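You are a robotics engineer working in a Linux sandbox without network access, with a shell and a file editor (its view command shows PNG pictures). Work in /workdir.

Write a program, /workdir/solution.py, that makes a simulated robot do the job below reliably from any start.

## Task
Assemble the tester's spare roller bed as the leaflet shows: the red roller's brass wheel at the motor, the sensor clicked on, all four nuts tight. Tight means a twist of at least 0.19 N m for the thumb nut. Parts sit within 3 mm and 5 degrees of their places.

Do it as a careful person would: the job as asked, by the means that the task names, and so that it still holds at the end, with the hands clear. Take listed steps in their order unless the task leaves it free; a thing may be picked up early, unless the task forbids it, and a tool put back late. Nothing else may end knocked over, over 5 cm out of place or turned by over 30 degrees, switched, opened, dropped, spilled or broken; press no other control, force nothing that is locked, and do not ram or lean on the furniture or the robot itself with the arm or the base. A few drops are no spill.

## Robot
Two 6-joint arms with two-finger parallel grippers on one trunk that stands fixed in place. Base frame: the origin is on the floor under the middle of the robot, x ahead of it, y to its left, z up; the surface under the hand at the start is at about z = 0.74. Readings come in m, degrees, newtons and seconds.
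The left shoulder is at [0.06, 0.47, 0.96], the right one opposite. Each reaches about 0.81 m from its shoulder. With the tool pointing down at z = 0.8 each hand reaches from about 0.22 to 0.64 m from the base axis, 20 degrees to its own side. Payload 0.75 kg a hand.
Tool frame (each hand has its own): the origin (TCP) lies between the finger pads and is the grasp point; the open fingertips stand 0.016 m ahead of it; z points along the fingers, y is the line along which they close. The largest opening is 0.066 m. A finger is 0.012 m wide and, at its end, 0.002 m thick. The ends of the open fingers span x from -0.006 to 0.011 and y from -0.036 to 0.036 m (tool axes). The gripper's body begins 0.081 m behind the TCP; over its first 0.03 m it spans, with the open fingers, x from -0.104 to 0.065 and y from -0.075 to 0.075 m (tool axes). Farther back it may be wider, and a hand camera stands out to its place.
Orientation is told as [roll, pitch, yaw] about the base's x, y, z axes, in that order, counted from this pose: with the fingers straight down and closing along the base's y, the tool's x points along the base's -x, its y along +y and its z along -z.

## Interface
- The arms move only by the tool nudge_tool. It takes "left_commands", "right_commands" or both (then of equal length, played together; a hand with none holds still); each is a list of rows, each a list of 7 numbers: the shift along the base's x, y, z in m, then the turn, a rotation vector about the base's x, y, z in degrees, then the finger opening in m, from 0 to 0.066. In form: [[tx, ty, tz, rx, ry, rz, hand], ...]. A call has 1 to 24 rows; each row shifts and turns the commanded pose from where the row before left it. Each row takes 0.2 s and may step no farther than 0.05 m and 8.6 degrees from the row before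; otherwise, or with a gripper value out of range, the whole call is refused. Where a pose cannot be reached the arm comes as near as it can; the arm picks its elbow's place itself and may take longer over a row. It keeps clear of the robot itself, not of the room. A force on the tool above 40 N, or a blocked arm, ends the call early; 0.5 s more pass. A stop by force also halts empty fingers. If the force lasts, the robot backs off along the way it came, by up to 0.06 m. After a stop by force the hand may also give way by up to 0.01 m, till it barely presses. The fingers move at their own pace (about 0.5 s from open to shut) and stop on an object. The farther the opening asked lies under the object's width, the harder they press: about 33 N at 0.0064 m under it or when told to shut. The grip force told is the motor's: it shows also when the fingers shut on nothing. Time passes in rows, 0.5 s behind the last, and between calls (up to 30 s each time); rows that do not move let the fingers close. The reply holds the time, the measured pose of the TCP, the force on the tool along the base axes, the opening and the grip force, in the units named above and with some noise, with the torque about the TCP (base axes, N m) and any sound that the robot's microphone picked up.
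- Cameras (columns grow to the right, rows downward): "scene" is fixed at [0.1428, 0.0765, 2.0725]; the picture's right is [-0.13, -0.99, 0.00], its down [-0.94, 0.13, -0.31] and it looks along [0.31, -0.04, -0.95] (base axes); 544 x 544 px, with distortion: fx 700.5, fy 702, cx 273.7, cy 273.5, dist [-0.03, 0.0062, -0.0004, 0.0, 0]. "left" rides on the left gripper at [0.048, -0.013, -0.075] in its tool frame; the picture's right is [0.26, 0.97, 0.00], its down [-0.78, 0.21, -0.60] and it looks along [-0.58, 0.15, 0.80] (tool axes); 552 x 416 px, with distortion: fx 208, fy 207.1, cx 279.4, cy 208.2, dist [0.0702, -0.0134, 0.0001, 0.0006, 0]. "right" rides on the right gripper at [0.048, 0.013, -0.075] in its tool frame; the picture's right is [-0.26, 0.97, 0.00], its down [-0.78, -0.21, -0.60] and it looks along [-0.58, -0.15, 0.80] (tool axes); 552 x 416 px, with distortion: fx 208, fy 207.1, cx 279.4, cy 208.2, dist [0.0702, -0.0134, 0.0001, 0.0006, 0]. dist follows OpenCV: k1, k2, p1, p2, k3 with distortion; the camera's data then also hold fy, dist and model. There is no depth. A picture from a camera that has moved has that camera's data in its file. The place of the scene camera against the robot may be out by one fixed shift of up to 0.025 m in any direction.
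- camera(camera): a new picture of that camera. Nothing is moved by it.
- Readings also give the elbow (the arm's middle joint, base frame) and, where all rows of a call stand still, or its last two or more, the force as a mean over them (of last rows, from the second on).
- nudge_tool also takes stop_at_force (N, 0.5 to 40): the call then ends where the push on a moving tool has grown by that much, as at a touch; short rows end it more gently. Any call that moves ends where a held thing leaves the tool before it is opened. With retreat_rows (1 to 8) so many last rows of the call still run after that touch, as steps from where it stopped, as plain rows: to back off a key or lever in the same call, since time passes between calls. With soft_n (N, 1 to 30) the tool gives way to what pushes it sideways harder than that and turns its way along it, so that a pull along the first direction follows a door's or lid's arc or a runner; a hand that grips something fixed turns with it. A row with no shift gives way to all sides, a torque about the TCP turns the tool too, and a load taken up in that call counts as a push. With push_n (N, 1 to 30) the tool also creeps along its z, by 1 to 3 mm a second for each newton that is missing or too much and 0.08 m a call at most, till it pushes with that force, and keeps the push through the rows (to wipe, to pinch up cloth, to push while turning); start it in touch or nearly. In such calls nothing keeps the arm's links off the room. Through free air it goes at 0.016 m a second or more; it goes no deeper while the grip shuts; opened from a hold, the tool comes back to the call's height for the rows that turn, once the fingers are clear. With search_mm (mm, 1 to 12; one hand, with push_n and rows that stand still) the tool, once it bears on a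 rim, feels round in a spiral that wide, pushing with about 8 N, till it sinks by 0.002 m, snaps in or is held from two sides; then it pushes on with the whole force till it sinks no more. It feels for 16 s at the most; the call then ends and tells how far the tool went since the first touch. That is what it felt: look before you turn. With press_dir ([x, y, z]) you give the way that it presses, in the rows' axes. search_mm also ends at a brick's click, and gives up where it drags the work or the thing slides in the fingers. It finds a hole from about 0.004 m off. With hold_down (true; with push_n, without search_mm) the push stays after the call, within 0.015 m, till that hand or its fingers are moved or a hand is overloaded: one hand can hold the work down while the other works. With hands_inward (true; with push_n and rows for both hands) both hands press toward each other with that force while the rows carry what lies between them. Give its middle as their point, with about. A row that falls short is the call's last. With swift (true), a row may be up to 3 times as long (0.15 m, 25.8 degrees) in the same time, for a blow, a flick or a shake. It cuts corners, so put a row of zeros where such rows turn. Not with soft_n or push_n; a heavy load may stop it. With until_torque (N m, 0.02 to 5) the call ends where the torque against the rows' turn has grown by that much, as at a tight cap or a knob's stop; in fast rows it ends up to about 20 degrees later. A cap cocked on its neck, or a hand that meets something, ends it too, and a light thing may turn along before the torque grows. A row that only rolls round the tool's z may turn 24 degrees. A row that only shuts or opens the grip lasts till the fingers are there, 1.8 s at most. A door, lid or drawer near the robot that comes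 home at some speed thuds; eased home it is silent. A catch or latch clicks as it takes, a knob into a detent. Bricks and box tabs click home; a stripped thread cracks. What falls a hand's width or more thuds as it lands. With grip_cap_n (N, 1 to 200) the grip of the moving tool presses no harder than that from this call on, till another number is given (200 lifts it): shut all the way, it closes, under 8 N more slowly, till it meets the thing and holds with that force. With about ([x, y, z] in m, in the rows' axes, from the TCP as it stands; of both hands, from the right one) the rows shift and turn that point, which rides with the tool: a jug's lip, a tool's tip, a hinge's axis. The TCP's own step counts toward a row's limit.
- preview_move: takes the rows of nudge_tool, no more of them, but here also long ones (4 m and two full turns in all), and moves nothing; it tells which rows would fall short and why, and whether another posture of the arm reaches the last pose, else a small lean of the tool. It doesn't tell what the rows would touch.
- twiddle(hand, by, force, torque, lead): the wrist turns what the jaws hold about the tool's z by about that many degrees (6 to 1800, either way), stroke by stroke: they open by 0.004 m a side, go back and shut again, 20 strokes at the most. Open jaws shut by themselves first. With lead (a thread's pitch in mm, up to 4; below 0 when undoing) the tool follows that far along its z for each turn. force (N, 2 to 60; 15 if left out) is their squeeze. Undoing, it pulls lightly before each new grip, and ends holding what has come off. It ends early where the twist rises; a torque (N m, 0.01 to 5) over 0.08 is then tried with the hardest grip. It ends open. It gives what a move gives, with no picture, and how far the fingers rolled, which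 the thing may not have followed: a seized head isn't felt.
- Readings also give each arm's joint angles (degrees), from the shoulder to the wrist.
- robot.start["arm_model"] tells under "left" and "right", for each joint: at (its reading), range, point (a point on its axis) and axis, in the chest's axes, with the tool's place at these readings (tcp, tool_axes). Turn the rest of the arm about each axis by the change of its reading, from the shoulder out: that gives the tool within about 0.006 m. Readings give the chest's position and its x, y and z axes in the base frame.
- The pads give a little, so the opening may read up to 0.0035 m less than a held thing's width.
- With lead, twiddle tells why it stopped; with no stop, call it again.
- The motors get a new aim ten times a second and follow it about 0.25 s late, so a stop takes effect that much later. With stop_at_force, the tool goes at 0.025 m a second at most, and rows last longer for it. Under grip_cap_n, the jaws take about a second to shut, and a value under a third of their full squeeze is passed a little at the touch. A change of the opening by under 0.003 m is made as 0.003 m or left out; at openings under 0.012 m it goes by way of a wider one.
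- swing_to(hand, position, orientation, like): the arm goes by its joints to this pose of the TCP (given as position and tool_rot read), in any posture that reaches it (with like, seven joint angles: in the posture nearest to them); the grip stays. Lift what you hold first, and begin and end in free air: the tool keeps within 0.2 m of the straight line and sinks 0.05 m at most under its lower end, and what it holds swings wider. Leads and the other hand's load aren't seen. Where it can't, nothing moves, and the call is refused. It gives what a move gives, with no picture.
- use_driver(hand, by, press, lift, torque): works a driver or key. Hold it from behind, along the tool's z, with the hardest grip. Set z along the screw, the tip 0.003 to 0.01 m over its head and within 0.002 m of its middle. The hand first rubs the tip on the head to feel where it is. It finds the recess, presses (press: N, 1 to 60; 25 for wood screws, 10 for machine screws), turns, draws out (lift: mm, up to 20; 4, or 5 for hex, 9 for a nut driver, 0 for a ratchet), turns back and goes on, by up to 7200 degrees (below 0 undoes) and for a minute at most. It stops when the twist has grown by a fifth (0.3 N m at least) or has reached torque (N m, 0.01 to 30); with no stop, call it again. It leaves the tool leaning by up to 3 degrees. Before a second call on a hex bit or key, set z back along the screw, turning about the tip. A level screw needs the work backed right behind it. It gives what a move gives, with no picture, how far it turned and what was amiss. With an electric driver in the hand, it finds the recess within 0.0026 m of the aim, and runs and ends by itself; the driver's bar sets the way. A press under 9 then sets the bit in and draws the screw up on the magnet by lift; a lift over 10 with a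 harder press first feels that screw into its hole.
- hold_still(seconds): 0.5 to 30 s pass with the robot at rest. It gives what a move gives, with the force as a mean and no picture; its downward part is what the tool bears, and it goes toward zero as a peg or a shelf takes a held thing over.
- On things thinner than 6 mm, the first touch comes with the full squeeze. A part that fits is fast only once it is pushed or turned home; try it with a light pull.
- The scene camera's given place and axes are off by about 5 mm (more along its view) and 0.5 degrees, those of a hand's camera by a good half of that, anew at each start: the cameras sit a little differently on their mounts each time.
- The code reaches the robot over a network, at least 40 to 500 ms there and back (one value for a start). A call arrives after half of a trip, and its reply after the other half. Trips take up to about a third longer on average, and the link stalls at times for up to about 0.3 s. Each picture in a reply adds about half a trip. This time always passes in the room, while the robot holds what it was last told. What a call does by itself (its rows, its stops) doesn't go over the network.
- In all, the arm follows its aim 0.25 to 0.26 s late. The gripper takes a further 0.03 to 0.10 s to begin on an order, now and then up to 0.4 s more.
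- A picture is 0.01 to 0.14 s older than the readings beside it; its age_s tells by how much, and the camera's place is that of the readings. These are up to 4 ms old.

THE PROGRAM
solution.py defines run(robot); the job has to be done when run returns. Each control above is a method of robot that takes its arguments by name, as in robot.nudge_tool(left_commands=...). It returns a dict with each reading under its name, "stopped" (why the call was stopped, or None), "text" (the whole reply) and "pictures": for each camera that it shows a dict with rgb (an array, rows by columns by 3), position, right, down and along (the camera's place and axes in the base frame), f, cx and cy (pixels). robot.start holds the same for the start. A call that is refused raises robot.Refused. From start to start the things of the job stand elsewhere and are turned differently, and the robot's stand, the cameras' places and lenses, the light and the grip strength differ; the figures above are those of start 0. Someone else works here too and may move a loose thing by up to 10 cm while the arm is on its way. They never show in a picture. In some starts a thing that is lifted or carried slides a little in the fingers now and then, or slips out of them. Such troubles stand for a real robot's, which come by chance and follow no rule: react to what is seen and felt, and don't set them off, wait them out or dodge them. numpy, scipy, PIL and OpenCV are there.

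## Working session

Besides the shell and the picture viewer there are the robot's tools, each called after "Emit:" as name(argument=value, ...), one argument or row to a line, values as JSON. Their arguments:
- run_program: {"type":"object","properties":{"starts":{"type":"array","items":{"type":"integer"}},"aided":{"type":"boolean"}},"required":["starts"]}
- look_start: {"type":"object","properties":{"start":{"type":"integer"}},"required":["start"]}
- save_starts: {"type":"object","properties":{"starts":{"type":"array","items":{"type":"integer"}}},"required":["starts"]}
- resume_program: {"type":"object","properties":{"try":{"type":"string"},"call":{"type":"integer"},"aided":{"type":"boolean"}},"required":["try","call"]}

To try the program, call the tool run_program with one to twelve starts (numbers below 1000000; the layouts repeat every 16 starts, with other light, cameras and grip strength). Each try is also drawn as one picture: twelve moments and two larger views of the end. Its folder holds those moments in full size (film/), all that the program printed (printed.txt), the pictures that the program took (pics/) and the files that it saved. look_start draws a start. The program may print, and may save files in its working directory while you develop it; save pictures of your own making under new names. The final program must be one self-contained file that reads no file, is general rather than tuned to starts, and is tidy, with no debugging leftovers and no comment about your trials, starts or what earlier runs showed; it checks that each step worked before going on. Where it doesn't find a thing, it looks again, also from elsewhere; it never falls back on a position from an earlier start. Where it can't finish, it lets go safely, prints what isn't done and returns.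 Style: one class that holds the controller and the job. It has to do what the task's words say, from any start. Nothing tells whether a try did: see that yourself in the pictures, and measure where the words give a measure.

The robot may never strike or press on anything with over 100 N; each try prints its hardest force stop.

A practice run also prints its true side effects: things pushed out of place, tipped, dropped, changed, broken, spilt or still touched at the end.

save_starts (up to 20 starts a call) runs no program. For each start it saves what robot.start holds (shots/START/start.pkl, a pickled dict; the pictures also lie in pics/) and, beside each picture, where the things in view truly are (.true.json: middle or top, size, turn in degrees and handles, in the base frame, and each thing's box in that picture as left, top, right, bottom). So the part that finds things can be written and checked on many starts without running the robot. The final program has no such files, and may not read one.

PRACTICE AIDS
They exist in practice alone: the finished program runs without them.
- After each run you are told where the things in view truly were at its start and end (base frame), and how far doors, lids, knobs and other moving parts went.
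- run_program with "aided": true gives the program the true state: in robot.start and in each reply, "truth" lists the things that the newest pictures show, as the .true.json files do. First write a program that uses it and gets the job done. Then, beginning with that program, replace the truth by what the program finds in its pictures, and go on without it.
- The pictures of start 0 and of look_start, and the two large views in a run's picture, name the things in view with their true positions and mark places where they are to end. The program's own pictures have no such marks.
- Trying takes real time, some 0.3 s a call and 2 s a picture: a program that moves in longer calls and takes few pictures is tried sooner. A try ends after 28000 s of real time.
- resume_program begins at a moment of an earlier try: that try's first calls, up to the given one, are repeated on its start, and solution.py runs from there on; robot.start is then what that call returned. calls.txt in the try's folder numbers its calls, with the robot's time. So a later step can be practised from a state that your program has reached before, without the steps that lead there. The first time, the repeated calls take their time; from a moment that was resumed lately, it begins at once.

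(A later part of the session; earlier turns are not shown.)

```bash
cd /workdir; ls; wc -l src/*; cat src/b_models.py
```

```text
dev
pics
runs
shots
solution.py
src
start0
  117 src/a_geometry.py
  172 src/b_models.py
  208 src/c_vision.py
  107 src/c_wide.py
  130 src/d_kinds.py
  322 src/m_robot.py
   91 src/m_seek.py
  138 src/n_pull.py
  389 src/o_handle.py
  158 src/p_nuts.py
 1832 total
# Shapes, given in millimetres: edge samples to match, and convex solids that hide them

def new_shape(step):
    return Record(step=step, points=[], tangents=[], rods=[], solids=[])


def between(a, b, count):
    return a + np.outer((np.arange(count) + 0.5) / count, b - a)


def add_line(shape, a, b):
    a, b = np.array(a, float), np.array(b, float)
    count = max(1, round(np.linalg.norm(b - a) / shape.step))
    shape.points += list(between(a, b, count))
    shape.tangents += [unit(b - a)] * count


def add_prism(shape, outline, depth):
    near = np.array(outline, float)
    far = near + depth
    for i in range(len(near)):
        add_line(shape, near[i - 1], near[i])
        add_line(shape, far[i - 1], far[i])
        add_line(shape, near[i], far[i])


def add_box(shape, xs, ys, zs):
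    add_prism(shape, [(xs[i], ys[j], zs[0]) for i, j in ((0, 0), (1, 0), (1, 1), (0, 1))],
              (0, 0, zs[1] - zs[0]))
    shape.solids.append(list(product(xs, ys, zs)))


def circle(centre, axis, radius, count):
    u = unit(np.cross(axis, (1.0, 0, 0)))
    angles = 2 * np.pi * (np.arange(count) + 0.5) / count
    spokes = np.outer(np.cos(angles), u) + np.outer(np.sin(angles), np.cross(axis, u))
    return centre + radius * spokes, np.cross(axis, spokes)


def add_circle(shape, centre, radius, axis=UP):
    points, tangents = circle(centre, axis, radius, max(16, int(2 * np.pi * radius / shape.step)))
    shape.points += list(points)
    shape.tangents += list(tangents)


def add_rod(shape, a, b, radius):
    a, b = np.array(a, float), np.array(b, float)
    axis = unit(b - a)
    for end in (a, b):
        add_circle(shape, end, radius, axis)
    count = max(2, int(np.linalg.norm(b - a) / shape.step))
    shape.rods.append((between(a, b, count) * MM, axis, radius * MM))
    shape.solids.append(np.vstack([circle(end, axis, radius, 12)[0] for end in (a, b)]))


def with_planes(shape):
    faces = [np.unique(ConvexHull(solid).equations.round(7), axis=0) for solid in shape.solids]
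    most = max(map(len, faces))
    shape.planes = np.array([f[np.arange(most) % len(f)] for f in faces], np.float32)
    return shape


def finished(shape):
    shape.points, shape.tangents = np.array(shape.points) * MM, np.array(shape.tangents)
    shape.solids = [np.array(solid) * MM for solid in shape.solids]
    return with_planes(shape)


def joined(placed):
    """One shape made of finished shapes, each at its pose."""
    return with_planes(Record(
        points=np.vstack([carry(T, shape.points) for shape, T in placed]),
        tangents=np.vstack([shape.tangents @ T[:3, :3].T for shape, T in placed]),
        rods=[(carry(T, spine), T[:3, :3] @ axis, radius)
              for shape, T in placed for spine, axis, radius in shape.rods],
        solids=[carry(T, solid) for shape, T in placed for solid in shape.solids]))


def surface(shape, T):
    """Points on the edges of a shape at T, and along the tops of its rods."""
    return np.vstack([carry(T, shape.points)]
                     + [carry(T, spine) + UP * radius for spine, _, radius in shape.rods])


RAIL_Y, RAIL_TOP, STUD_X, STUD_TOP, AXLE_Z = 61, 27, 98, 47, 18.7
NOTCHES = (-67, -33, 33, 67)
SENSOR_HEIGHT, BAR_HEIGHT, NUT_HEIGHT, THREAD_PITCH = 23.3, 11.6, 15, 1.25


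def frame_shape():
    """Origin on the plate under the sensor's peg; the motor is at -x on the +y side."""
    shape = new_shape(3)
    add_box(shape, (-113.7, 113.7), (-77, 113.7), (-11, 0))
    sides = [-110] + [x + s * 8.45 for x in NOTCHES for s in (-1, 1)] + [110]
    teeth = [[(a, 10.6), (a, 25.2), (a + 1.4, RAIL_TOP), (b - 1.4, RAIL_TOP), (b, 25.2), (b, 10.6)]
             for a, b in zip(sides[::2], sides[1::2])]
    foot = [(sides[-1], 0), (sides[0], 0)]
    for y in (-RAIL_Y, RAIL_Y):
        add_prism(shape, [(x, y - 8, z) for x, z in foot + sum(teeth, [])[1:-1]], (0, 16, 0))
        for outline in teeth + [foot + [teeth[0][0], teeth[-1][-1]]]:
            shape.solids.append([(x, y + s, z) for x, z in outline for s in (-8, 8)])
        for x in (-STUD_X, STUD_X):
            add_rod(shape, (x, y, RAIL_TOP), (x, y, STUD_TOP - 0.9), 3.75)
            add_circle(shape, (x, y, STUD_TOP + 0.1), 2.95)
    add_box(shape, (-3.9, 3.9), (-7, 7), (0, 6.1))
    add_box(shape, (-3, 3), (-6, 6), (6.1, 8))
    add_rod(shape, (-86.2, 82.9, 19), (-86.2, 110.9, 19), 11.8)
    add_rod(shape, (-86.2, 71.8, 19), (-86.2, 80.2, 19), 5.3)
    return finished(shape)


def sensor_shape():
    """Origin in the middle of the top."""
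    shape = new_shape(2)
    add_box(shape, (-9.7, 9.7), (-14.8, 14.8), (-SENSOR_HEIGHT, 0))
    for y in (-7, 7):
        add_circle(shape, (0, y, 0.55), 3.25)
    return finished(shape)


def roller_shape(wheel):
    """Origin in the middle of the body, the axis along y, the brass wheel at +y."""
    shape = new_shape(3)
    add_rod(shape, (0, -51.3, 0), (0, 51.3, 0), 9.95)
    for s in (-1, 1):
        add_rod(shape, (0, s * 55.05, 0), (0, s * 62.8, 0), 7.9)
    if wheel:
        add_rod(shape, (0, 71.8, 0), (0, 79.6, 0), 12.1)
    return finished(shape)


def bar_shape():
    """Origin in the middle of the top, the length along x."""
    shape = new_shape(4)
    add_box(shape, (-109.9, 109.9), (-8, 8), (-BAR_HEIGHT, 0))
    for x in (-STUD_X, STUD_X):
        add_circle(shape, (x, 0, 0), 4.55)
    return finished(shape)


def nut_shape():
    """Origin in the middle of the top; the narrow collar is underneath."""
    shape = new_shape(2)
    add_rod(shape, (0, 0, -10), (0, 0, 0), 12.6)
    add_rod(shape, (0, 0, -NUT_HEIGHT), (0, 0, -10), 8)
    for z in (0, -NUT_HEIGHT):
        add_circle(shape, (0, 0, z), 4.15)
    return finished(shape)


def finger_shape(opening):
    """Both fingers in the tool's frame."""
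    tip, heel = (9.1, 0.4, 17), (-0.7, 0, 15.8)
    bend, root, back = (-10.4, 2.7, -10.8), (-22.8, 6.1, -45.3), (18.2, 23.6, -31.5)
    apex, kink, corner = (2.5, 2.05, -1.5), (9.8, 5.4, -37), (-16.9, 7.3, -55.6)
    edges = ((tip, heel), (heel, bend), (bend, root), (tip, back), (apex, kink), (apex, corner),
             ((2, 7.5, -55.6), corner))
    wedge = [tip, heel, bend, root, back, (18, 5, -31.5), (-24, 7, -58), (-10, 24, -31.5)]
    knuckle = [(x, y, z) for x, z in ((18, -31), (24, -37), (26, -46), (22, -54), (0, -50))
               for y in (6, 28)]
    base = list(product((-24, 18), (7, 30), (-56, -72)))
    shape = new_shape(2.5)
    for side in (-1, 1):
        def placed(points):
            return (np.array(points) + (0, opening / MM / 2, 0)) * (1, side, 1)
        for edge in edges:
            a, b = placed(edge)
            add_line(shape, a, a + (b - a) * (0.8 if edge[1] is back else 1))
        shape.solids += [placed(solid) for solid in (wedge, knuckle, base)]
    return finished(shape)
```

```bash
cd /workdir; cat dev/t81.py; cat dev/sf.py; cat dev/x9.py; ls tries 2>/dev/null | tail -20
```

```text
exec(open('/workdir/dev/lib.py').read())
from multiprocessing import Pool
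jobs=[]
for run in sorted(glob.glob('/workdir/runs/04[3-68]_*')):
    name=os.path.basename(run)
    if not os.path.exists(run+'/log.txt'): continue
    L=list(fit_lines(name)); i=0
    while i<len(L):
        n,k,what,l=L[i]
        if what=='clamp bar':
            j=i
            while j<len(L) and L[j][0]==n and L[j][2]==what: j+=1
            if j-i==8: jobs.append((run,n,k))
            i=j
        else: i+=1
def one(a):
    run,n,k=a; v,shape,guess,doubt,others,fit=load_fit(run,k); out=[]
    for tx in (0.25,):
        BAR.tilt=(tx,2,3)
        j=RollerBedJob.__new__(RollerBedJob); j.parts=[]; j.fitted=[]; j.attempt=0; j.misses=[]; j.state=np.zeros(27); j.state[BED]=5,5,0
        T=v.T@guess; p=Record(kind=BAR,T=T,footing=T@inv(BAR.stances[0]),lifts=[pose()],on_frame=False)
        try: r=j.size_up(v,p); out.append('%s z%.0f tilt %.0f'%(r,p.T[2,3]*1e3,np.degrees(np.arccos(min(1,p.T[2,2])))))
        except RuntimeError: out.append('refused')
    return os.path.basename(run),n,(T[:2,3]*1e3).round(),out
with Pool(2) as P:
    for r in P.imap(one,jobs): print(*r)
exec(open('/workdir/dev/lib.py').read())
# sf.py run:fit[+fit] ...   env B=x0,y0,x1,y1 crop (in picture px), Z zoom, C cols
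ims=[]; z=float(os.environ.get('Z',2)); box=[int(x) for x in os.environ.get('B','0,0,552,544').split(',')]
run=None
for a in sys.argv[1:]:
    if ':' in a: run,a=a.split(':')
    items=[]; txt=''
    for k,i in enumerate(a.split('+')):
        v,shape,guess,doubt,others,fit=load_fit('/workdir/runs/'+run,i)
        if os.environ.get('G'): items.append((shape,guess,(0,200,255),others))
        items.append((shape,fit.T,[(255,0,0),(0,0,255)][k],others)); txt+=' %s %.2f %.0f'%(i,fit.score,fit.support)
    zz=int(np.ceil(z)); im=overlay(v,[] if os.environ.get('N') else items,zz,mask=not os.environ.get('N'))[box[1]*zz:box[3]*zz,box[0]*zz:box[2]*zz].copy()
    if zz!=z: im=cv2.resize(im,None,fx=z/zz,fy=z/zz,interpolation=cv2.INTER_AREA)
    cv2.putText(im,run[4:]+txt,(4,16),0,.55,(255,0,255),2); ims.append(im)
sheet(ims,int(os.environ.get('C',3)))
exec(open('/workdir/dev/hook.py').read())
# sensor and nuts only; the sensor and three nuts are laid down on their side or dropped tilted
LEAFLET[:]=[(k,T) for k,T in LEAFLET if k in (SENSOR,NUT)]
_survey=RollerBedJob.spot_parts
def spot_parts(s,view,kinds):
    keep=LEAFLET[:]
    LEAFLET.extend([(DRIVE_ROLLER,0)]+[(IDLE_ROLLER,0)]*3+[(BAR,0)]*2)
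    try: return _survey(s,view,kinds)
    finally: LEAFLET[:]=keep
RollerBedJob.spot_parts=spot_parts
RollerBedJob.screw_down=lambda s,n:None
_travel=RollerBedJob.travel; DROPS={0,1,2,3}; RNG=None
def travel(s,arm,goal):
    global RNG
    if RNG is None: RNG=np.random.default_rng(int(s.robot.start['pictures']['scene']['rgb'].sum()))
    i=len(s.fitted)
    if arm.held and i in DROPS and traceback.extract_stack()[-2].name=='fit_part':
        DROPS.discard(i); P=s.free_place(arm)[:3,3]
        for _ in range(200):
            T=pose(P+UP*RNG.uniform(.04,.08))@turned(RNG.uniform(0,360),RNG.uniform(25,60))@turned(RNG.uniform(0,360))@pose(R=DOWN)
            if s.reaches(arm,T,(0,.03)) and carry(T,GRIPPER_BODY)[:,2].min()>TABLE+.05: break
        _travel(s,arm,T); s.grip(arm,arm.width+0.008); say(N(),'SETBACK in INJECTED DROP',arm.held.kind.name,P*1e3); s.grip(arm,0)
        raise Setback('dropped')
    return _travel(s,arm,goal)
RollerBedJob.travel=travel
```

```bash
cd /workdir; cat src/d_kinds.py src/o_handle.py
```

```text
# The kinds of part. A grip is the tool's pose in the part's frame: `grips` serve to fit the part,
# `rough_grips` only to lay it down elsewhere, in one of its `rests`, each of which has a cost.
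# `stances` are the usual ways it lies, `tumbles` the rare ones, each with a weight for its evidence,
# and `alike` the turns that leave it the same. `tilt` and `spin` are the doubts (degrees) about its
# own axes and the vertical, `lengthwise` is how far (mm) a close view may correct it, and a level
# pose with a score of `good_fit` is believed at once.
# The fingers open by `gape` more than its width, and may come down `leeway` off its middle.

def new_kind(name, shape, **traits):
    usual = dict(tumbles=[], rests=[(pose(), 0)], rough_grips=traits.get("grips"),
                 spin=0, lengthwise=2, good_fit=0.65)
    return Record(name=name, shape=shape, **{**usual, **traits})


def tilt_of(kind, T, slack=1):
    return np.maximum(np.multiply(kind.tilt, slack).clip(0, 10), kind.spin * abs(T[2, :3]))


def laying_cost(kind, grip):
    """How awkward it is to lay a part down again from this grip."""
    leans = [(cost, (rest @ grip)[2, 2]) for rest, cost in kind.rests]
    return min((cost + 10 * (1 + down) + 100 * max(0, down + 0.72) for cost, down in leans
                if down < -0.55), default=np.inf)


def turned(yaw=0, pitch=0, roll=0):
    roll, pitch, yaw = np.radians([roll, pitch, yaw])
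    return pose(R=yawed(yaw) @ turn((roll, 0, 0)) @ turn((0, pitch, 0)))


def grip_at(tips, yaw, pitch=0, roll=0):
    """The grip whose lower fingertip corner is at this height (mm); angles in degrees."""
    height = tips + 6 * abs(np.sin(np.radians(pitch)))
    return pose(UP * height * MM) @ turned(yaw, pitch, roll) @ pose((0, 0, 0.016), DOWN)


def lying(shape, T, height):
    """The turned pose T, centred over the origin and resting on a support this high (mm)."""
    main, everything = carry(T, shape.solids[0]), carry(T, np.vstack(shape.solids))
    return pose((*-main.mean(0)[:2], height * MM - everything[:, 2].min())) @ T


def width_in(shape, grip):
    return np.ptp(carry(inv(grip), shape.solids[0])[:, 1])


def grips_around(shape, yaws):
    """Grips from all sides, with the fingertips a little past the middle of the shape."""
    middle = pose(shape.solids[0].mean(0))
    return [middle @ turned(*angles) @ grip_at(-2, 0) for angles in product(yaws, range(-180, 180, 6))]


def rests_around(yaws):
    """Upright, so little tipped that a part falls upright, or on its side half way to that."""
    return [(pose(), 0)] + [(turned(pitch=pitch) @ turned(yaw), cost)
                            for pitch, cost in ((18, 1), (90, 16), (102, 17)) for yaw in yaws]


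def frame_kind():
    shape = frame_shape()
    return new_kind("frame", shape, tint=((-0.26, 0.06, -0.5), (0.12, 0.1, 0.35)),
                    stances=[lying(shape, turned(yaw), 2) for yaw in (0, 180)], tilt=(0.5, 0.5, 2))


def sensor_kind():
    shape = sensor_shape()
    on_side = [turned(yaw, pitch=90) for yaw in (0, 180)]
    on_end = [turned(yaw, roll=90) for yaw in (0, 90, 180, 270)]
    grips = [grip_at(-15, yaw, pitch) for yaw in (90, -90) for pitch in range(-16, 17, 8)]
    return new_kind("sensor", shape, tint=((-0.27, 0.53, -0.53), (0.2, 0.2, 0.4)),
                    stances=[lying(shape, pose(), 2)], tilt=(1, 1, 1), spin=8,
                    tumbles=[(lying(shape, T, 2), 0.8) for T in (*on_side, *on_end, turned(roll=180))],
                    alike=[pose(), turned(180)], gape=16 * MM, leeway=6 * MM,
                    grips=grips, rough_grips=grips_around(shape, range(0, 360, 90)),
                    rests=rests_around(range(0, 360, 90)))


def roller_kind(name, wheel, tint):
    def grips(lean):
        return [pose((0, 0.006 * wheel, 0)) @ grip_at(0, *angles) @ pose((0, 0, 0.008))
                for angles in product((-90, 90), range(-lean, lean + 1, 6), (-12, 0, 12))]

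    shape, ways = roller_shape(wheel), [turned(yaw) for yaw in ((0, 180) if wheel else (0,))]
    tumbles = [(lying(shape, T @ turned(roll=roll), 2), 0.85) for T in ways for roll in (-16, 16)]
    alike = [turned(yaw, pitch) for yaw in ((0,) if wheel else (0, 180)) for pitch in range(-24, 25, 4)]
    return new_kind(name, shape, tint=tint, stances=[pose(UP * 0.016) @ T for T in ways],
                    tumbles=tumbles, tilt=(1.5, 0.01, 5), alike=alike, gape=14 * MM, leeway=9 * MM,
                    grips=grips(30), rough_grips=grips(48))


def bar_kind():
    shape = bar_shape()
    on_edge = pose(UP * -BAR_HEIGHT / 2 * MM) @ turned(roll=90)
    leans = list(product((0, 180), range(-36, 37, 12), range(-24, 25, 6)))
    grips = [grip_at(-8.5, yaw, pitch) for yaw in (0, 180) for pitch in range(-30, 31, 6)]
    rough_grips = ([grip_at(-7.5, *lean) for lean in leans]
                   + [on_edge @ grip_at(-2, *lean) for lean in leans])
    rests = [(turned(roll=roll), cost) for roll, cost in ((0, 0), (-40, 0), (-140, 0), (-90, 12))]
    return new_kind("clamp bar", shape, tint=((-0.01, 0.06, -0.08), (0.08, 0.1, 0.4)),
                    stances=[lying(shape, pose(), 8), lying(shape, turned(roll=-90), 2)],
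                    tumbles=[(lying(shape, turned(roll=roll), 8), 0.52) for roll in (-13, 13)],
                    tilt=(0.25, 2, 3), lengthwise=0.6, good_fit=0.55, alike=[pose(), turned(180)],
                    gape=13 * MM, leeway=5 * MM, grips=grips, rough_grips=rough_grips, rests=rests)


def nut_kind():
    shape, yaws = nut_shape(), range(0, 360, 15)
    tumbles = [(turned(yaw, roll=90), 0.8) for yaw in yaws[::3]] + [(turned(roll=180), 1.2)]
    grips = [grip_at(-11, yaw, pitch) for yaw in yaws for pitch in range(-32, 33, 8)]
    return new_kind("thumb nut", shape, tint=((0.18, -0.7, -0.4), (0.2, 0.3, 0.6)),
                    stances=[lying(shape, pose(), 2)], tilt=(1, 1, 0.01), spin=12,
                    tumbles=[(lying(shape, T, 2), weight) for T, weight in tumbles],
                    alike=[turned(yaw) for yaw in yaws], gape=12 * MM, leeway=4 * MM,
                    grips=grips, rough_grips=grips + grips_around(shape, yaws[::2]),
                    rests=rests_around(yaws[::2]))


FRAME, SENSOR, BAR, NUT = frame_kind(), sensor_kind(), bar_kind(), nut_kind()
DRIVE_ROLLER = roller_kind("red roller", True, ((1, -0.07, -0.7), (0.25, 0.2, 0.4)))
IDLE_ROLLER = roller_kind("idle roller", False, ((0.02, 0.04, -1.1), (0.12, 0.12, 0.3)))
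TRAY_TINT = (0.16, -0.72, -0.35), (0.12, 0.2, 0.35)

STUDS = np.array([(x, y, STUD_TOP) for x in (-STUD_X, STUD_X) for y in (-RAIL_Y, RAIL_Y)]) * MM
LEAFLET = [(kind, pose(np.multiply(place, MM))) for kind, place in (
    (SENSOR, (0, 0, SENSOR_HEIGHT)),
    (DRIVE_ROLLER, (NOTCHES[0], 0, AXLE_Z)),
    *((IDLE_ROLLER, (x, 0, AXLE_Z)) for x in NOTCHES[1:]),
    *((BAR, (0, y, RAIL_TOP + BAR_HEIGHT)) for y in (RAIL_Y, -RAIL_Y)),
    *((NUT, stud / MM + UP * NUT_HEIGHT) for stud in STUDS))]


    # Picking up and putting down

    def miss(self, part, reason):
        """A setback that makes what was spotted at this place less credible from now on."""
        self.misses.append((part.kind, part.footing[:3, 3]))
        return RuntimeError(f"the {part.kind.name} {reason}")

    def look_at(self, arm, part):
        """A hand's view of a loose part; if that lies on the frame, the bed's own edges are left out."""
        view = self.look(arm)
        if part.on_frame:
            self.sight_frame(view)
            cover_edges(view, self.bed_shape(), inv(view.T) @ self.bed())
        return view

    def fit_loose(self, view, part, T, doubt):
        """Fits a loose part near the pose T; a fit within the bed or the table counts for nothing."""
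        others = [(other.kind.shape, inv(T) @ other.T) for other in self.parts
                  if other is not part and np.linalg.norm((other.T - part.T)[:3, 3]) < 0.12]
        fit = search(view, part.kind.shape, inv(view.T) @ T, doubt, others)
        solid, eye = part.kind.shape.solids[0], inv(self.bed()) @ view.T
        core = carry(eye @ fit.T, between(solid.min(0), solid.max(0), 9)[2:-2])
        if (hidden(self.bed_shape(), eye[:3, 3], core).mean() > 0.5
                or carry(view.T @ fit.T, solid)[:, 2].min() < TABLE - 12 * MM):
            fit.score = fit.support = 0
        return fit

    def accept(self, view, part, fit, least_score=0.35):
        """Takes a loose part's pose from a fit; False if it lies further along than was thought."""
        if fit.score < least_score or fit.support < 15:
            raise self.miss(part, "isn't where it was seen")
        slid = slid_along(view, part.kind.shape, fit, 14 * MM)
        part.T = view.T @ (slid or fit).T
        if slid:
            part.footing = pose((part.T - view.T @ fit.T)[:3, 3] * (1, 1, 0)) @ part.footing
        return not slid

    def size_up(self, view, part):
        """Finds out which way a spotted part lies: level if that fits well, or else aslant."""
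        kind, options = part.kind, []
        ways = [(T, 1) for T in kind.stances] + kind.tumbles
        footing, mm = part.footing, np.maximum((6, 6, 5), 55 * np.ptp(kind.shape.points, axis=0))
        for slack, trust in ((1, 1), (5, 0.85)):
            for lift, (stance, weight) in product(part.lifts, ways):
                T = lift @ footing @ stance
                fit = self.fit_loose(view, part, T, spread(mm, tilt_of(kind, T, slack)))
                options.append((trust * weight * evidence(fit), fit, lift, stance))
            _, best, lift, stance = max(options, key=lambda option: option[0])
            if best.score > kind.good_fit and not part.on_frame:
                break
            if best.score > 0.35:
                T = inv(lift) @ view.T @ best.T @ inv(stance)
                footing = pose((*T[:2, 3], TABLE), yawed(heading(T[:3, 0])))
        return self.accept(view, part, best, (0.49 if part.on_frame else 0.43) - 0.008 * self.attempt)

    def sight_part(self, view, part, mm, most_tilt=90):
        doubt = spread(mm, tilt_of(part.kind, part.T).clip(0, most_tilt))
        if not self.accept(view, part, self.fit_loose(view, part, part.T, doubt)):
            raise RuntimeError(f"the {part.kind.name} has moved")

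    def sight_held(self, view):
        arm, part = view.arm, view.arm.held
        pads = inv(part.as_gripped) @ pose((0, 0, 0.01))
        doubt = spread((part.kind.lengthwise, 0.3, 2), (0.5, 4, 1), about=pads)
        fit = search(view, part.kind.shape, inv(arm.mount) @ part.as_gripped, doubt)
        if fit.score < 0.33:
            raise RuntimeError(f"the {part.kind.name} doesn't sit in the hand as it should")
        part.in_hand = arm.mount @ fit.T
        return fit

    def check_grip(self, arm):
        """Makes sure that a long part is held by its middle, and which end the brass wheel is at."""
        view, part = self.look(arm), arm.held
        fit = self.sight_held(view)
        slid = slid_along(view, part.kind.shape, fit)
        if slid:
            part.in_hand = arm.mount @ slid.T
            raise RuntimeError(f"the {part.kind.name} isn't held by its middle")
        if part.kind is DRIVE_ROLLER:
            expected, reverse = (evidence(refine(view, part.kind.shape, T, T, spread(0.5, 0.2)))
                                 for T in (fit.T, fit.T @ turned(180)))
            if reverse > expected + 3:
                raise RuntimeError("the red roller is the other way round")

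    def surroundings(self, part):
        return np.r_[self.obstacles(but=part), surface(self.bed_shape(), self.bed())[::2]]

    def crowding(self, goal, opening, obstacles):
        """How much nearer than 6 mm the open fingers or the gripper's body come to something."""
        x, y, z = carry(inv(goal), obstacles).T / MM
        fingers = np.max([abs(x - 2) - 10, abs(y) - opening / MM / 2 - 9 + 0.43 * z, z - 17], 0)
        body = np.max([abs(x + 12) - 92, abs(y) - 75, z + 75], 0)
        table = (carry(goal, GRIPPER_BODY)[:, 2].min() - TABLE) / MM - 20
        return max(0, 6 - min(fingers.min(), body.min(), table))

    def best_seat(self, arm, seats, grip, rise):
        """Among equal seats on the frame, the handiest for this grip, and its cost."""
        costs = [self.awkwardness(arm, self.bed() @ seat @ grip, (0, rise)) for seat in seats]
        return seats[np.argmin(costs)], min(costs)

    def choose_grip(self, part, grips, seats=None):
        """The handiest arm and grip to take a part with, and to seat it with; None if there is none."""
        obstacles, options = self.surroundings(part), []
        whim = np.random.default_rng(self.attempt)  # so that a new attempt goes about it differently
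        for arm, grip in product(self.arms, grips):
            goal = part.T @ grip
            if goal[2, 2] < -0.64:
                cost = self.awkwardness(arm, goal, (0, 0.03)) + 15 * goal[2, 1] ** 2
                options.append((cost + 0.4 * self.attempt * whim.random(), arm, grip))
        best, lowest = None, 40
        for cost, arm, grip in sorted(options, key=lambda option: option[0]):
            if cost < lowest:
                opening = width_in(part.kind.shape, grip) + part.kind.gape
                cost += self.crowding(part.T @ grip, opening, obstacles)
            if cost < lowest:
                cost += (self.best_seat(arm, seats, grip, 0.03)[1] if seats
                         else laying_cost(part.kind, grip))
            if cost < lowest:
                best, lowest = (arm, grip), cost
        return best

    def stand_off(self, arm, part, grip):
        """Takes the open hand to where it sees all of a part."""
        arm.opening = WIDE_OPEN
        length = np.ptp(carry(inv(grip), part.kind.shape.points)[:, 0])
        goal = part.T @ grip @ pose(-0.4 * length * arm.mount[:3, 2])
        self.travel(arm, self.raised(arm, goal, part.T[2, 3] + 0.075))

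    def hover(self, part, seats):
        """Brings a hand over a part; returns it, a grip, and whether that can seat it."""
        direct = self.choose_grip(part, part.kind.grips, seats)
        choice = direct or self.choose_grip(part, part.kind.rough_grips)
        if not choice:
            raise self.miss(part, "is out of reach")
        arm, grip = choice
        self.park(but=arm)
        self.stand_off(arm, part, grip)
        return arm, grip, direct is not None

    def close_view(self, part, seats):
        """A view from over a part, or from short of a bar that has to be slid within reach first."""
        middle = part.T[:3, 3]
        arm = min(self.arms, key=lambda arm: np.linalg.norm(middle - arm.shoulder))
        way = (middle - arm.shoulder) * (1, 1, 0)
        if (part.kind is not BAR or not 0.6 < np.linalg.norm(way) < 0.73
                or self.choose_grip(part, BAR.rough_grips)):
            return self.look_at(self.hover(part, seats)[0], part)
        self.park(but=arm)
        arm.opening = WIDE_OPEN
        self.travel(arm, self.leaning(arm, middle + 0.1 * (UP - unit(way))))
        return self.look_at(arm, part)

    def sidestep(self, view, part, grip):
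        """After a setback, the grip is shifted if that lets a finger in between the part and a rim."""
        if not self.attempt:
            return grip
        obstacles = np.r_[self.surroundings(part), tray_points(flatten(view))]
        whims = (2 + 0.7 * self.attempt * np.random.default_rng(self.attempt).random(3)) - (2, 0, 0)
        grips = [grip @ pose((0, side * part.kind.leeway, 0)) for side in (0, -1, 1)]
        costs = [self.crowding(part.T @ G, view.arm.opening, obstacles) for G in grips]
        return grips[np.argmin(costs + whims)]

    def close_on(self, arm, gauge):
        """Shuts on a thing this wide, higher and higher while a rim is caught too; whether it holds."""
        self.grip(arm, 0)
        for _ in range(4):
            if 1.8 * MM < arm.width - gauge < 4.5 * MM:
                self.grip(arm, arm.width + 0.006)
                self.move(arm, pose(UP * 0.0015) @ self.tool(arm), free=False)
                self.grip(arm, 0)
        return -3.5 * MM < arm.width - gauge < 1.8 * MM

    def pick(self, arm, part, grip):
        kind, view = part.kind, self.look_at(arm, part)
        self.sight_part(view, part, 3)
        arm.opening = width_in(kind.shape, grip) + kind.gape
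        entry = self.sidestep(view, part, grip)
        self.move(arm, self.raised(arm, part.T @ entry @ pose((0, 0, -0.03)), 0))
        self.sight_part(self.look_at(arm, part), part, (kind.lengthwise, 2, 2), 2)
        goal = part.T @ entry
        goal[2, 3] += max(0, TABLE - carry(goal, finger_ends(arm.opening))[:, 2].min())
        self.move(arm, goal, step=0.015, free=False)
        self.settle(arm, goal, within=1.2 * MM, tries=2)
        if gap(goal, self.tool(arm))[2] > 4.5 * MM:
            raise RuntimeError(f"the fingers don't get down to the {kind.name}")
        if not self.close_on(arm, np.ptp(kind.shape.solids[0], axis=0)[abs(grip[:3, 1]).argmax()]):
            raise self.miss(part, "wasn't gripped")
        part.in_hand = part.as_gripped = inv(self.tool(arm)) @ part.T
        part.in_hand[1, 3] = inv(grip)[1, 3]
        arm.held = part
        self.move(arm, self.raised(arm, self.tool(arm), goal[2, 3] + 0.04), step=0.015)

    def slide(self, arm, point, way):
        """Draws a part along the table with the shut fingertips on this point of its top."""
        farthest = max(point, point + way, key=lambda end: np.linalg.norm(end - arm.shoulder))
        tool = self.leaning(arm, farthest + FINGERTIPS, rises=(0, 0.03))
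        touch = pose(point, tool[:3, :3]) @ pose((-0.008, 0, 0) - FINGERTIPS)
        arm.opening = 0
        self.travel(arm, pose(UP * 0.025) @ touch)
        self.settle(arm, pose(UP * 0.008) @ touch)
        self.move(arm, pose(UP * -0.002) @ touch, step=0.004, free=False)
        path = self.route(arm, pose(way) @ self.tool(arm), arm.q, 0.004)
        self.send({arm.name: self.aims_along(arm, path) + 12 * self.give(arm)})
        self.move(arm, self.raised(arm, pose(UP * 0.03) @ self.tool(arm), 0), step=0.01)

    def make_room(self, view, bar):
        """Slides a bar that is out of reach, or too near a tray for a finger; whether it had to."""
        corners, flat = carry(bar.T, BAR.shape.solids[0]), flatten(view)
        axes = pose(corners.mean(0), yawed(heading(bar.T[:3, 0])))
        x, y, _ = carry(inv(axes), GRID[likeness(flat, *TRAY_TINT) > 0.2]).T
        if np.sum((abs(x) < 0.135) & (abs(y) < 0.003)) > 8:  # it is in a tray, which would go along
            return False
        x, y, z = carry(inv(axes), np.r_[self.trays, tray_points(flat)]).T
        rims, home = y[(abs(x) < 0.015) & (z > 0)], carry(inv(axes), view.arm.shoulder)[:2]
        beside = rims[abs(rims) < 0.024]
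        if beside.size:
            across = beside[abs(beside).argmin()] - 0.036 * np.sign(beside.mean())
        elif not self.choose_grip(bar, BAR.rough_grips):
            room = abs(rims[rims * home[1] > 0]).min(initial=0.086) - 0.036
            across = np.sign(home[1]) * min(room, abs(home[1]))
        else:
            return False
        far = not beside.size or np.linalg.norm(home - (0, across)) > 0.655
        top = np.r_[axes[:2, 3], np.sort(corners[:, 2])[4:].mean()]
        self.slide(view.arm, top, axes[:3, :2] @ (far * home[0].clip(-0.06, 0.06), across))
        return True

    def free_place(self, arm):
        """The tool's pose that lays the held part on a clear and handy piece of the table."""
        part, options = arm.held, []
        corners = carry(part.in_hand, np.vstack(part.kind.shape.solids))
        tips, obstacles = finger_ends(arm.width), self.surroundings(part)[:, :2]
        spots = lattice(np.arange(0.28, 0.5, 0.02), arm.side * np.arange(0.1, 0.44, 0.02))
        for (rest, cost), yaw in product(part.kind.rests, range(0, 360, 30)):
            goal = turned(yaw) @ rest @ inv(part.in_hand)
            if goal[2, 2] > -0.5:
                continue
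            held, body = carry(goal, np.r_[corners, tips]), carry(goal, GRIPPER_BODY)
            floor = min(held[:, 2].min(), body[:, 2].min() - 0.012)
            drop = held[:len(corners), 2].min() - floor
            footprint = np.r_[held, body[body[:, 2] < floor + 0.08]][:, :2]
            sides = ConvexHull(footprint).equations
            beyond = (obstacles @ sides[:, :2].T + sides[:, 2]) - (spots @ sides[:, :2].T)[:, None]
            room = np.min([beyond.max(2).min(1), spots[:, 0] + held[:, 0].min() - 0.17,
                           0.52 - abs(spots[:, 1]) - abs(held[:, 1]).max()], 0)
            wrists = spots + carry(goal, (0, 0, -WRIST_BEHIND_TOOL))[:2]
            costs = (300 * (0.035 - room).clip(0) + 100 * (0.27 - wrists[:, 0]).clip(0)
                     + 10 * abs(np.linalg.norm(wrists - arm.shoulder[:2], axis=1) - 0.4))
            goal = pose((*spots[costs.argmin()], TABLE - floor)) @ goal
            cost *= self.whim.uniform(1, 1.1)
            cost += costs.min() + 300 * drop + self.awkwardness(arm, goal, (0, 0.05))
            options.append((cost, goal))
        cost, goal = min(options, key=lambda option: option[0], default=(np.inf, None))
        if cost == np.inf:
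            raise RuntimeError(f"there is no place to lay the {part.kind.name} down")
        return goal

    def set_down(self, arm):
        goal = self.free_place(arm)
        self.travel(arm, pose(UP * 0.025) @ goal)
        self.settle(arm, pose(UP * 0.015) @ goal, within=3 * MM)
        self.move(arm, goal, step=0.005, free=False)
        self.let_go(arm)

    def let_go(self, arm):
        self.press(arm, 0)
        arm.held = None
        self.grip(arm, arm.width + 0.008)
        self.move(arm, self.raised(arm, self.tool(arm) @ pose((0, 0, -0.03)), 0), step=0.01)

    # Fitting the parts

    def aim_at(self, arm, seat):
        """Looks at the held part and the frame; returns the tool's pose that seats the part."""
        view = self.look(arm)
        self.sight_held(view)
        return self.see_frame(view) @ seat @ inv(arm.held.in_hand)

    def approaches(self, arm, seat, mouth, aside=(1.2, 1.2)):
        """Again and again lines the held part up over the mouth of its seat, later a little aside."""
        self.settle(arm, pose(UP * (mouth + 0.007)) @ self.aim_at(arm, seat), within=3 * MM)
        for way in ((0, 0), (0, 0), (1, 0), (-1, 0), (0, 1), (0, -1), (0, 0), (2, 0), (-2, 0), (0, 0)):
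            goal = self.aim_at(arm, pose((*np.multiply(way, aside) * MM, 0)) @ seat)
            above = pose(UP * (mouth + 0.004)) @ goal
            self.settle(arm, above, within=0.8 * MM)
            yield goal
            self.move(arm, pose(UP * 0.002) @ above, step=0.004, free=False)
        raise RuntimeError(f"the {arm.held.kind.name} won't go on")

    def lower(self, arm, goal, height):
        """Lowers the held part to this height over its seat; whether it got there."""
        self.move(arm, pose(UP * (height - 0.003)) @ goal, step=0.004, free=False)
        return gap(goal, self.tool(arm))[2] < height + 0.004

    def looks_seated(self, arm, seat, within):
        return gap(self.aim_at(arm, seat), self.tool(arm))[2] < within

    def holds_fast(self, arm):
        """Tries the held part with a light pull."""
        here = self.tool(arm)
        self.move(arm, pose(UP * 0.006) @ here, step=0.003, free=False)
        return gap(here, self.tool(arm))[2] < 0.0025

    def click_sensor(self, arm, seat):
        for goal in self.approaches(arm, seat, 0.008):
            if self.lower(arm, goal, 0.001):
                for force in (25, 32):
                    self.press(arm, 8, 16, 22, force, force, force)
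                    if "snap" in self.reply["text"]:
                        return
                if self.holds_fast(arm):
                    return

    def lay_roller(self, arm, seat):
        for goal in self.approaches(arm, seat, 0.014):
            if self.lower(arm, goal, 0) and self.looks_seated(arm, seat, 0.004):
                return

    def lay_bar(self, arm, seat):
        """Once on its studs, the bar is kept outward so that it can't land on a roller's end."""
        outward = pose(1.8 * MM * np.sign(seat[1, 3]) * self.bed()[:3, 1])
        for goal in self.approaches(arm, seat, 0.02, aside=(2.4, 1.2)):
            stages = (goal, 0.011), (outward @ goal, 0.007), (outward @ goal, 0.002)
            if all(self.lower(arm, *stage) for stage in stages) and self.looks_seated(arm, seat, 0.0065):
                return

    def start_nut(self, arm, seat):
        for goal in self.approaches(arm, seat, 0):
            if not self.lower(arm, goal, -0.001):
                continue
            stud = pose(carry(goal, arm.held.in_hand[:3, 3]))
            self.move(arm, *(stud @ pose(UP * -0.003) @ turned(-angle) @ inv(stud) @ goal
                             for angle in (8, 16, 24)), free=False)
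            if self.holds_fast(arm):
                return

    def fetch(self, kind, seats):
        """Picks a part up so that it can be seated, laying it down anew as often as that takes."""
        for turn_no in range(7):
            part = self.find(kind)
            view = self.close_view(part, seats)
            if not self.size_up(view, part):
                continue
            if not (kind is BAR and turn_no < 2 and self.make_room(view, part)):
                arm, grip, direct = self.hover(part, seats)
                self.pick(arm, part, grip)
                if direct:
                    return arm, part
                self.set_down(arm)
            self.survey()
        raise RuntimeError(f"the {kind.name} can't be gripped so that it fits")

    def stays_seated(self, arm, part):
        """Looks from above whether a roller or bar that was let go lies in its seat."""
        part.T = self.bed() @ part.seat
        self.stand_off(arm, part, inv(part.in_hand))
        view = self.look(arm)
        self.sight_frame(view)
        guess, others = inv(view.T) @ self.bed() @ part.seat, [(self.bed_shape(), inv(part.seat))]
        fit = search(view, part.kind.shape, guess, spread(2, part.kind.tilt), others)
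        corners = part.kind.shape.solids[0]
        error = np.linalg.norm(carry(fit.T, corners) - carry(guess, corners), axis=1).max()
        return fit.score > 0.45 and error < 6 * MM and not slid_along(view, part.kind.shape, fit)

    def fit_part(self, kind, seat):
        """Fetches a part and seats it; if it doesn't stay there, it is listed as a loose one again."""
        seats = [seat @ T for T in kind.alike]
        arm, part = self.fetch(kind, seats)
        self.check_grip(arm)
        part.seat, cost = self.best_seat(arm, seats, inv(part.in_hand), 0)
        if cost == np.inf:
            raise RuntimeError(f"the {kind.name} can't be seated from this grip")
        self.travel(arm, self.raised(arm, self.bed() @ part.seat @ inv(part.in_hand), PLATE_TOP + 0.085))
        methods = {SENSOR.name: self.click_sensor, BAR.name: self.lay_bar, NUT.name: self.start_nut}
        try:
            methods.get(kind.name, self.lay_roller)(arm, part.seat)
        except RuntimeError:
            if kind is SENSOR or arm.width > 5 * MM:  # else it left the fingers and may be in its seat
                raise
        self.parts = [other for other in self.parts if other is not part]
        self.let_go(arm)
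        if kind is SENSOR or kind is NUT or self.stays_seated(arm, part):
            part.turned, part.missed, self.least_merit = 0, 0, FAIR_MERIT
            self.fitted.append(part)
        else:
            part.footing = pose(UP * (TABLE - PLATE_TOP)) @ self.bed() @ pose(seat[:3, 3] * (1, 1, 0))
            self.note(part, UP)
            self.dropped.add(kind.name)
```

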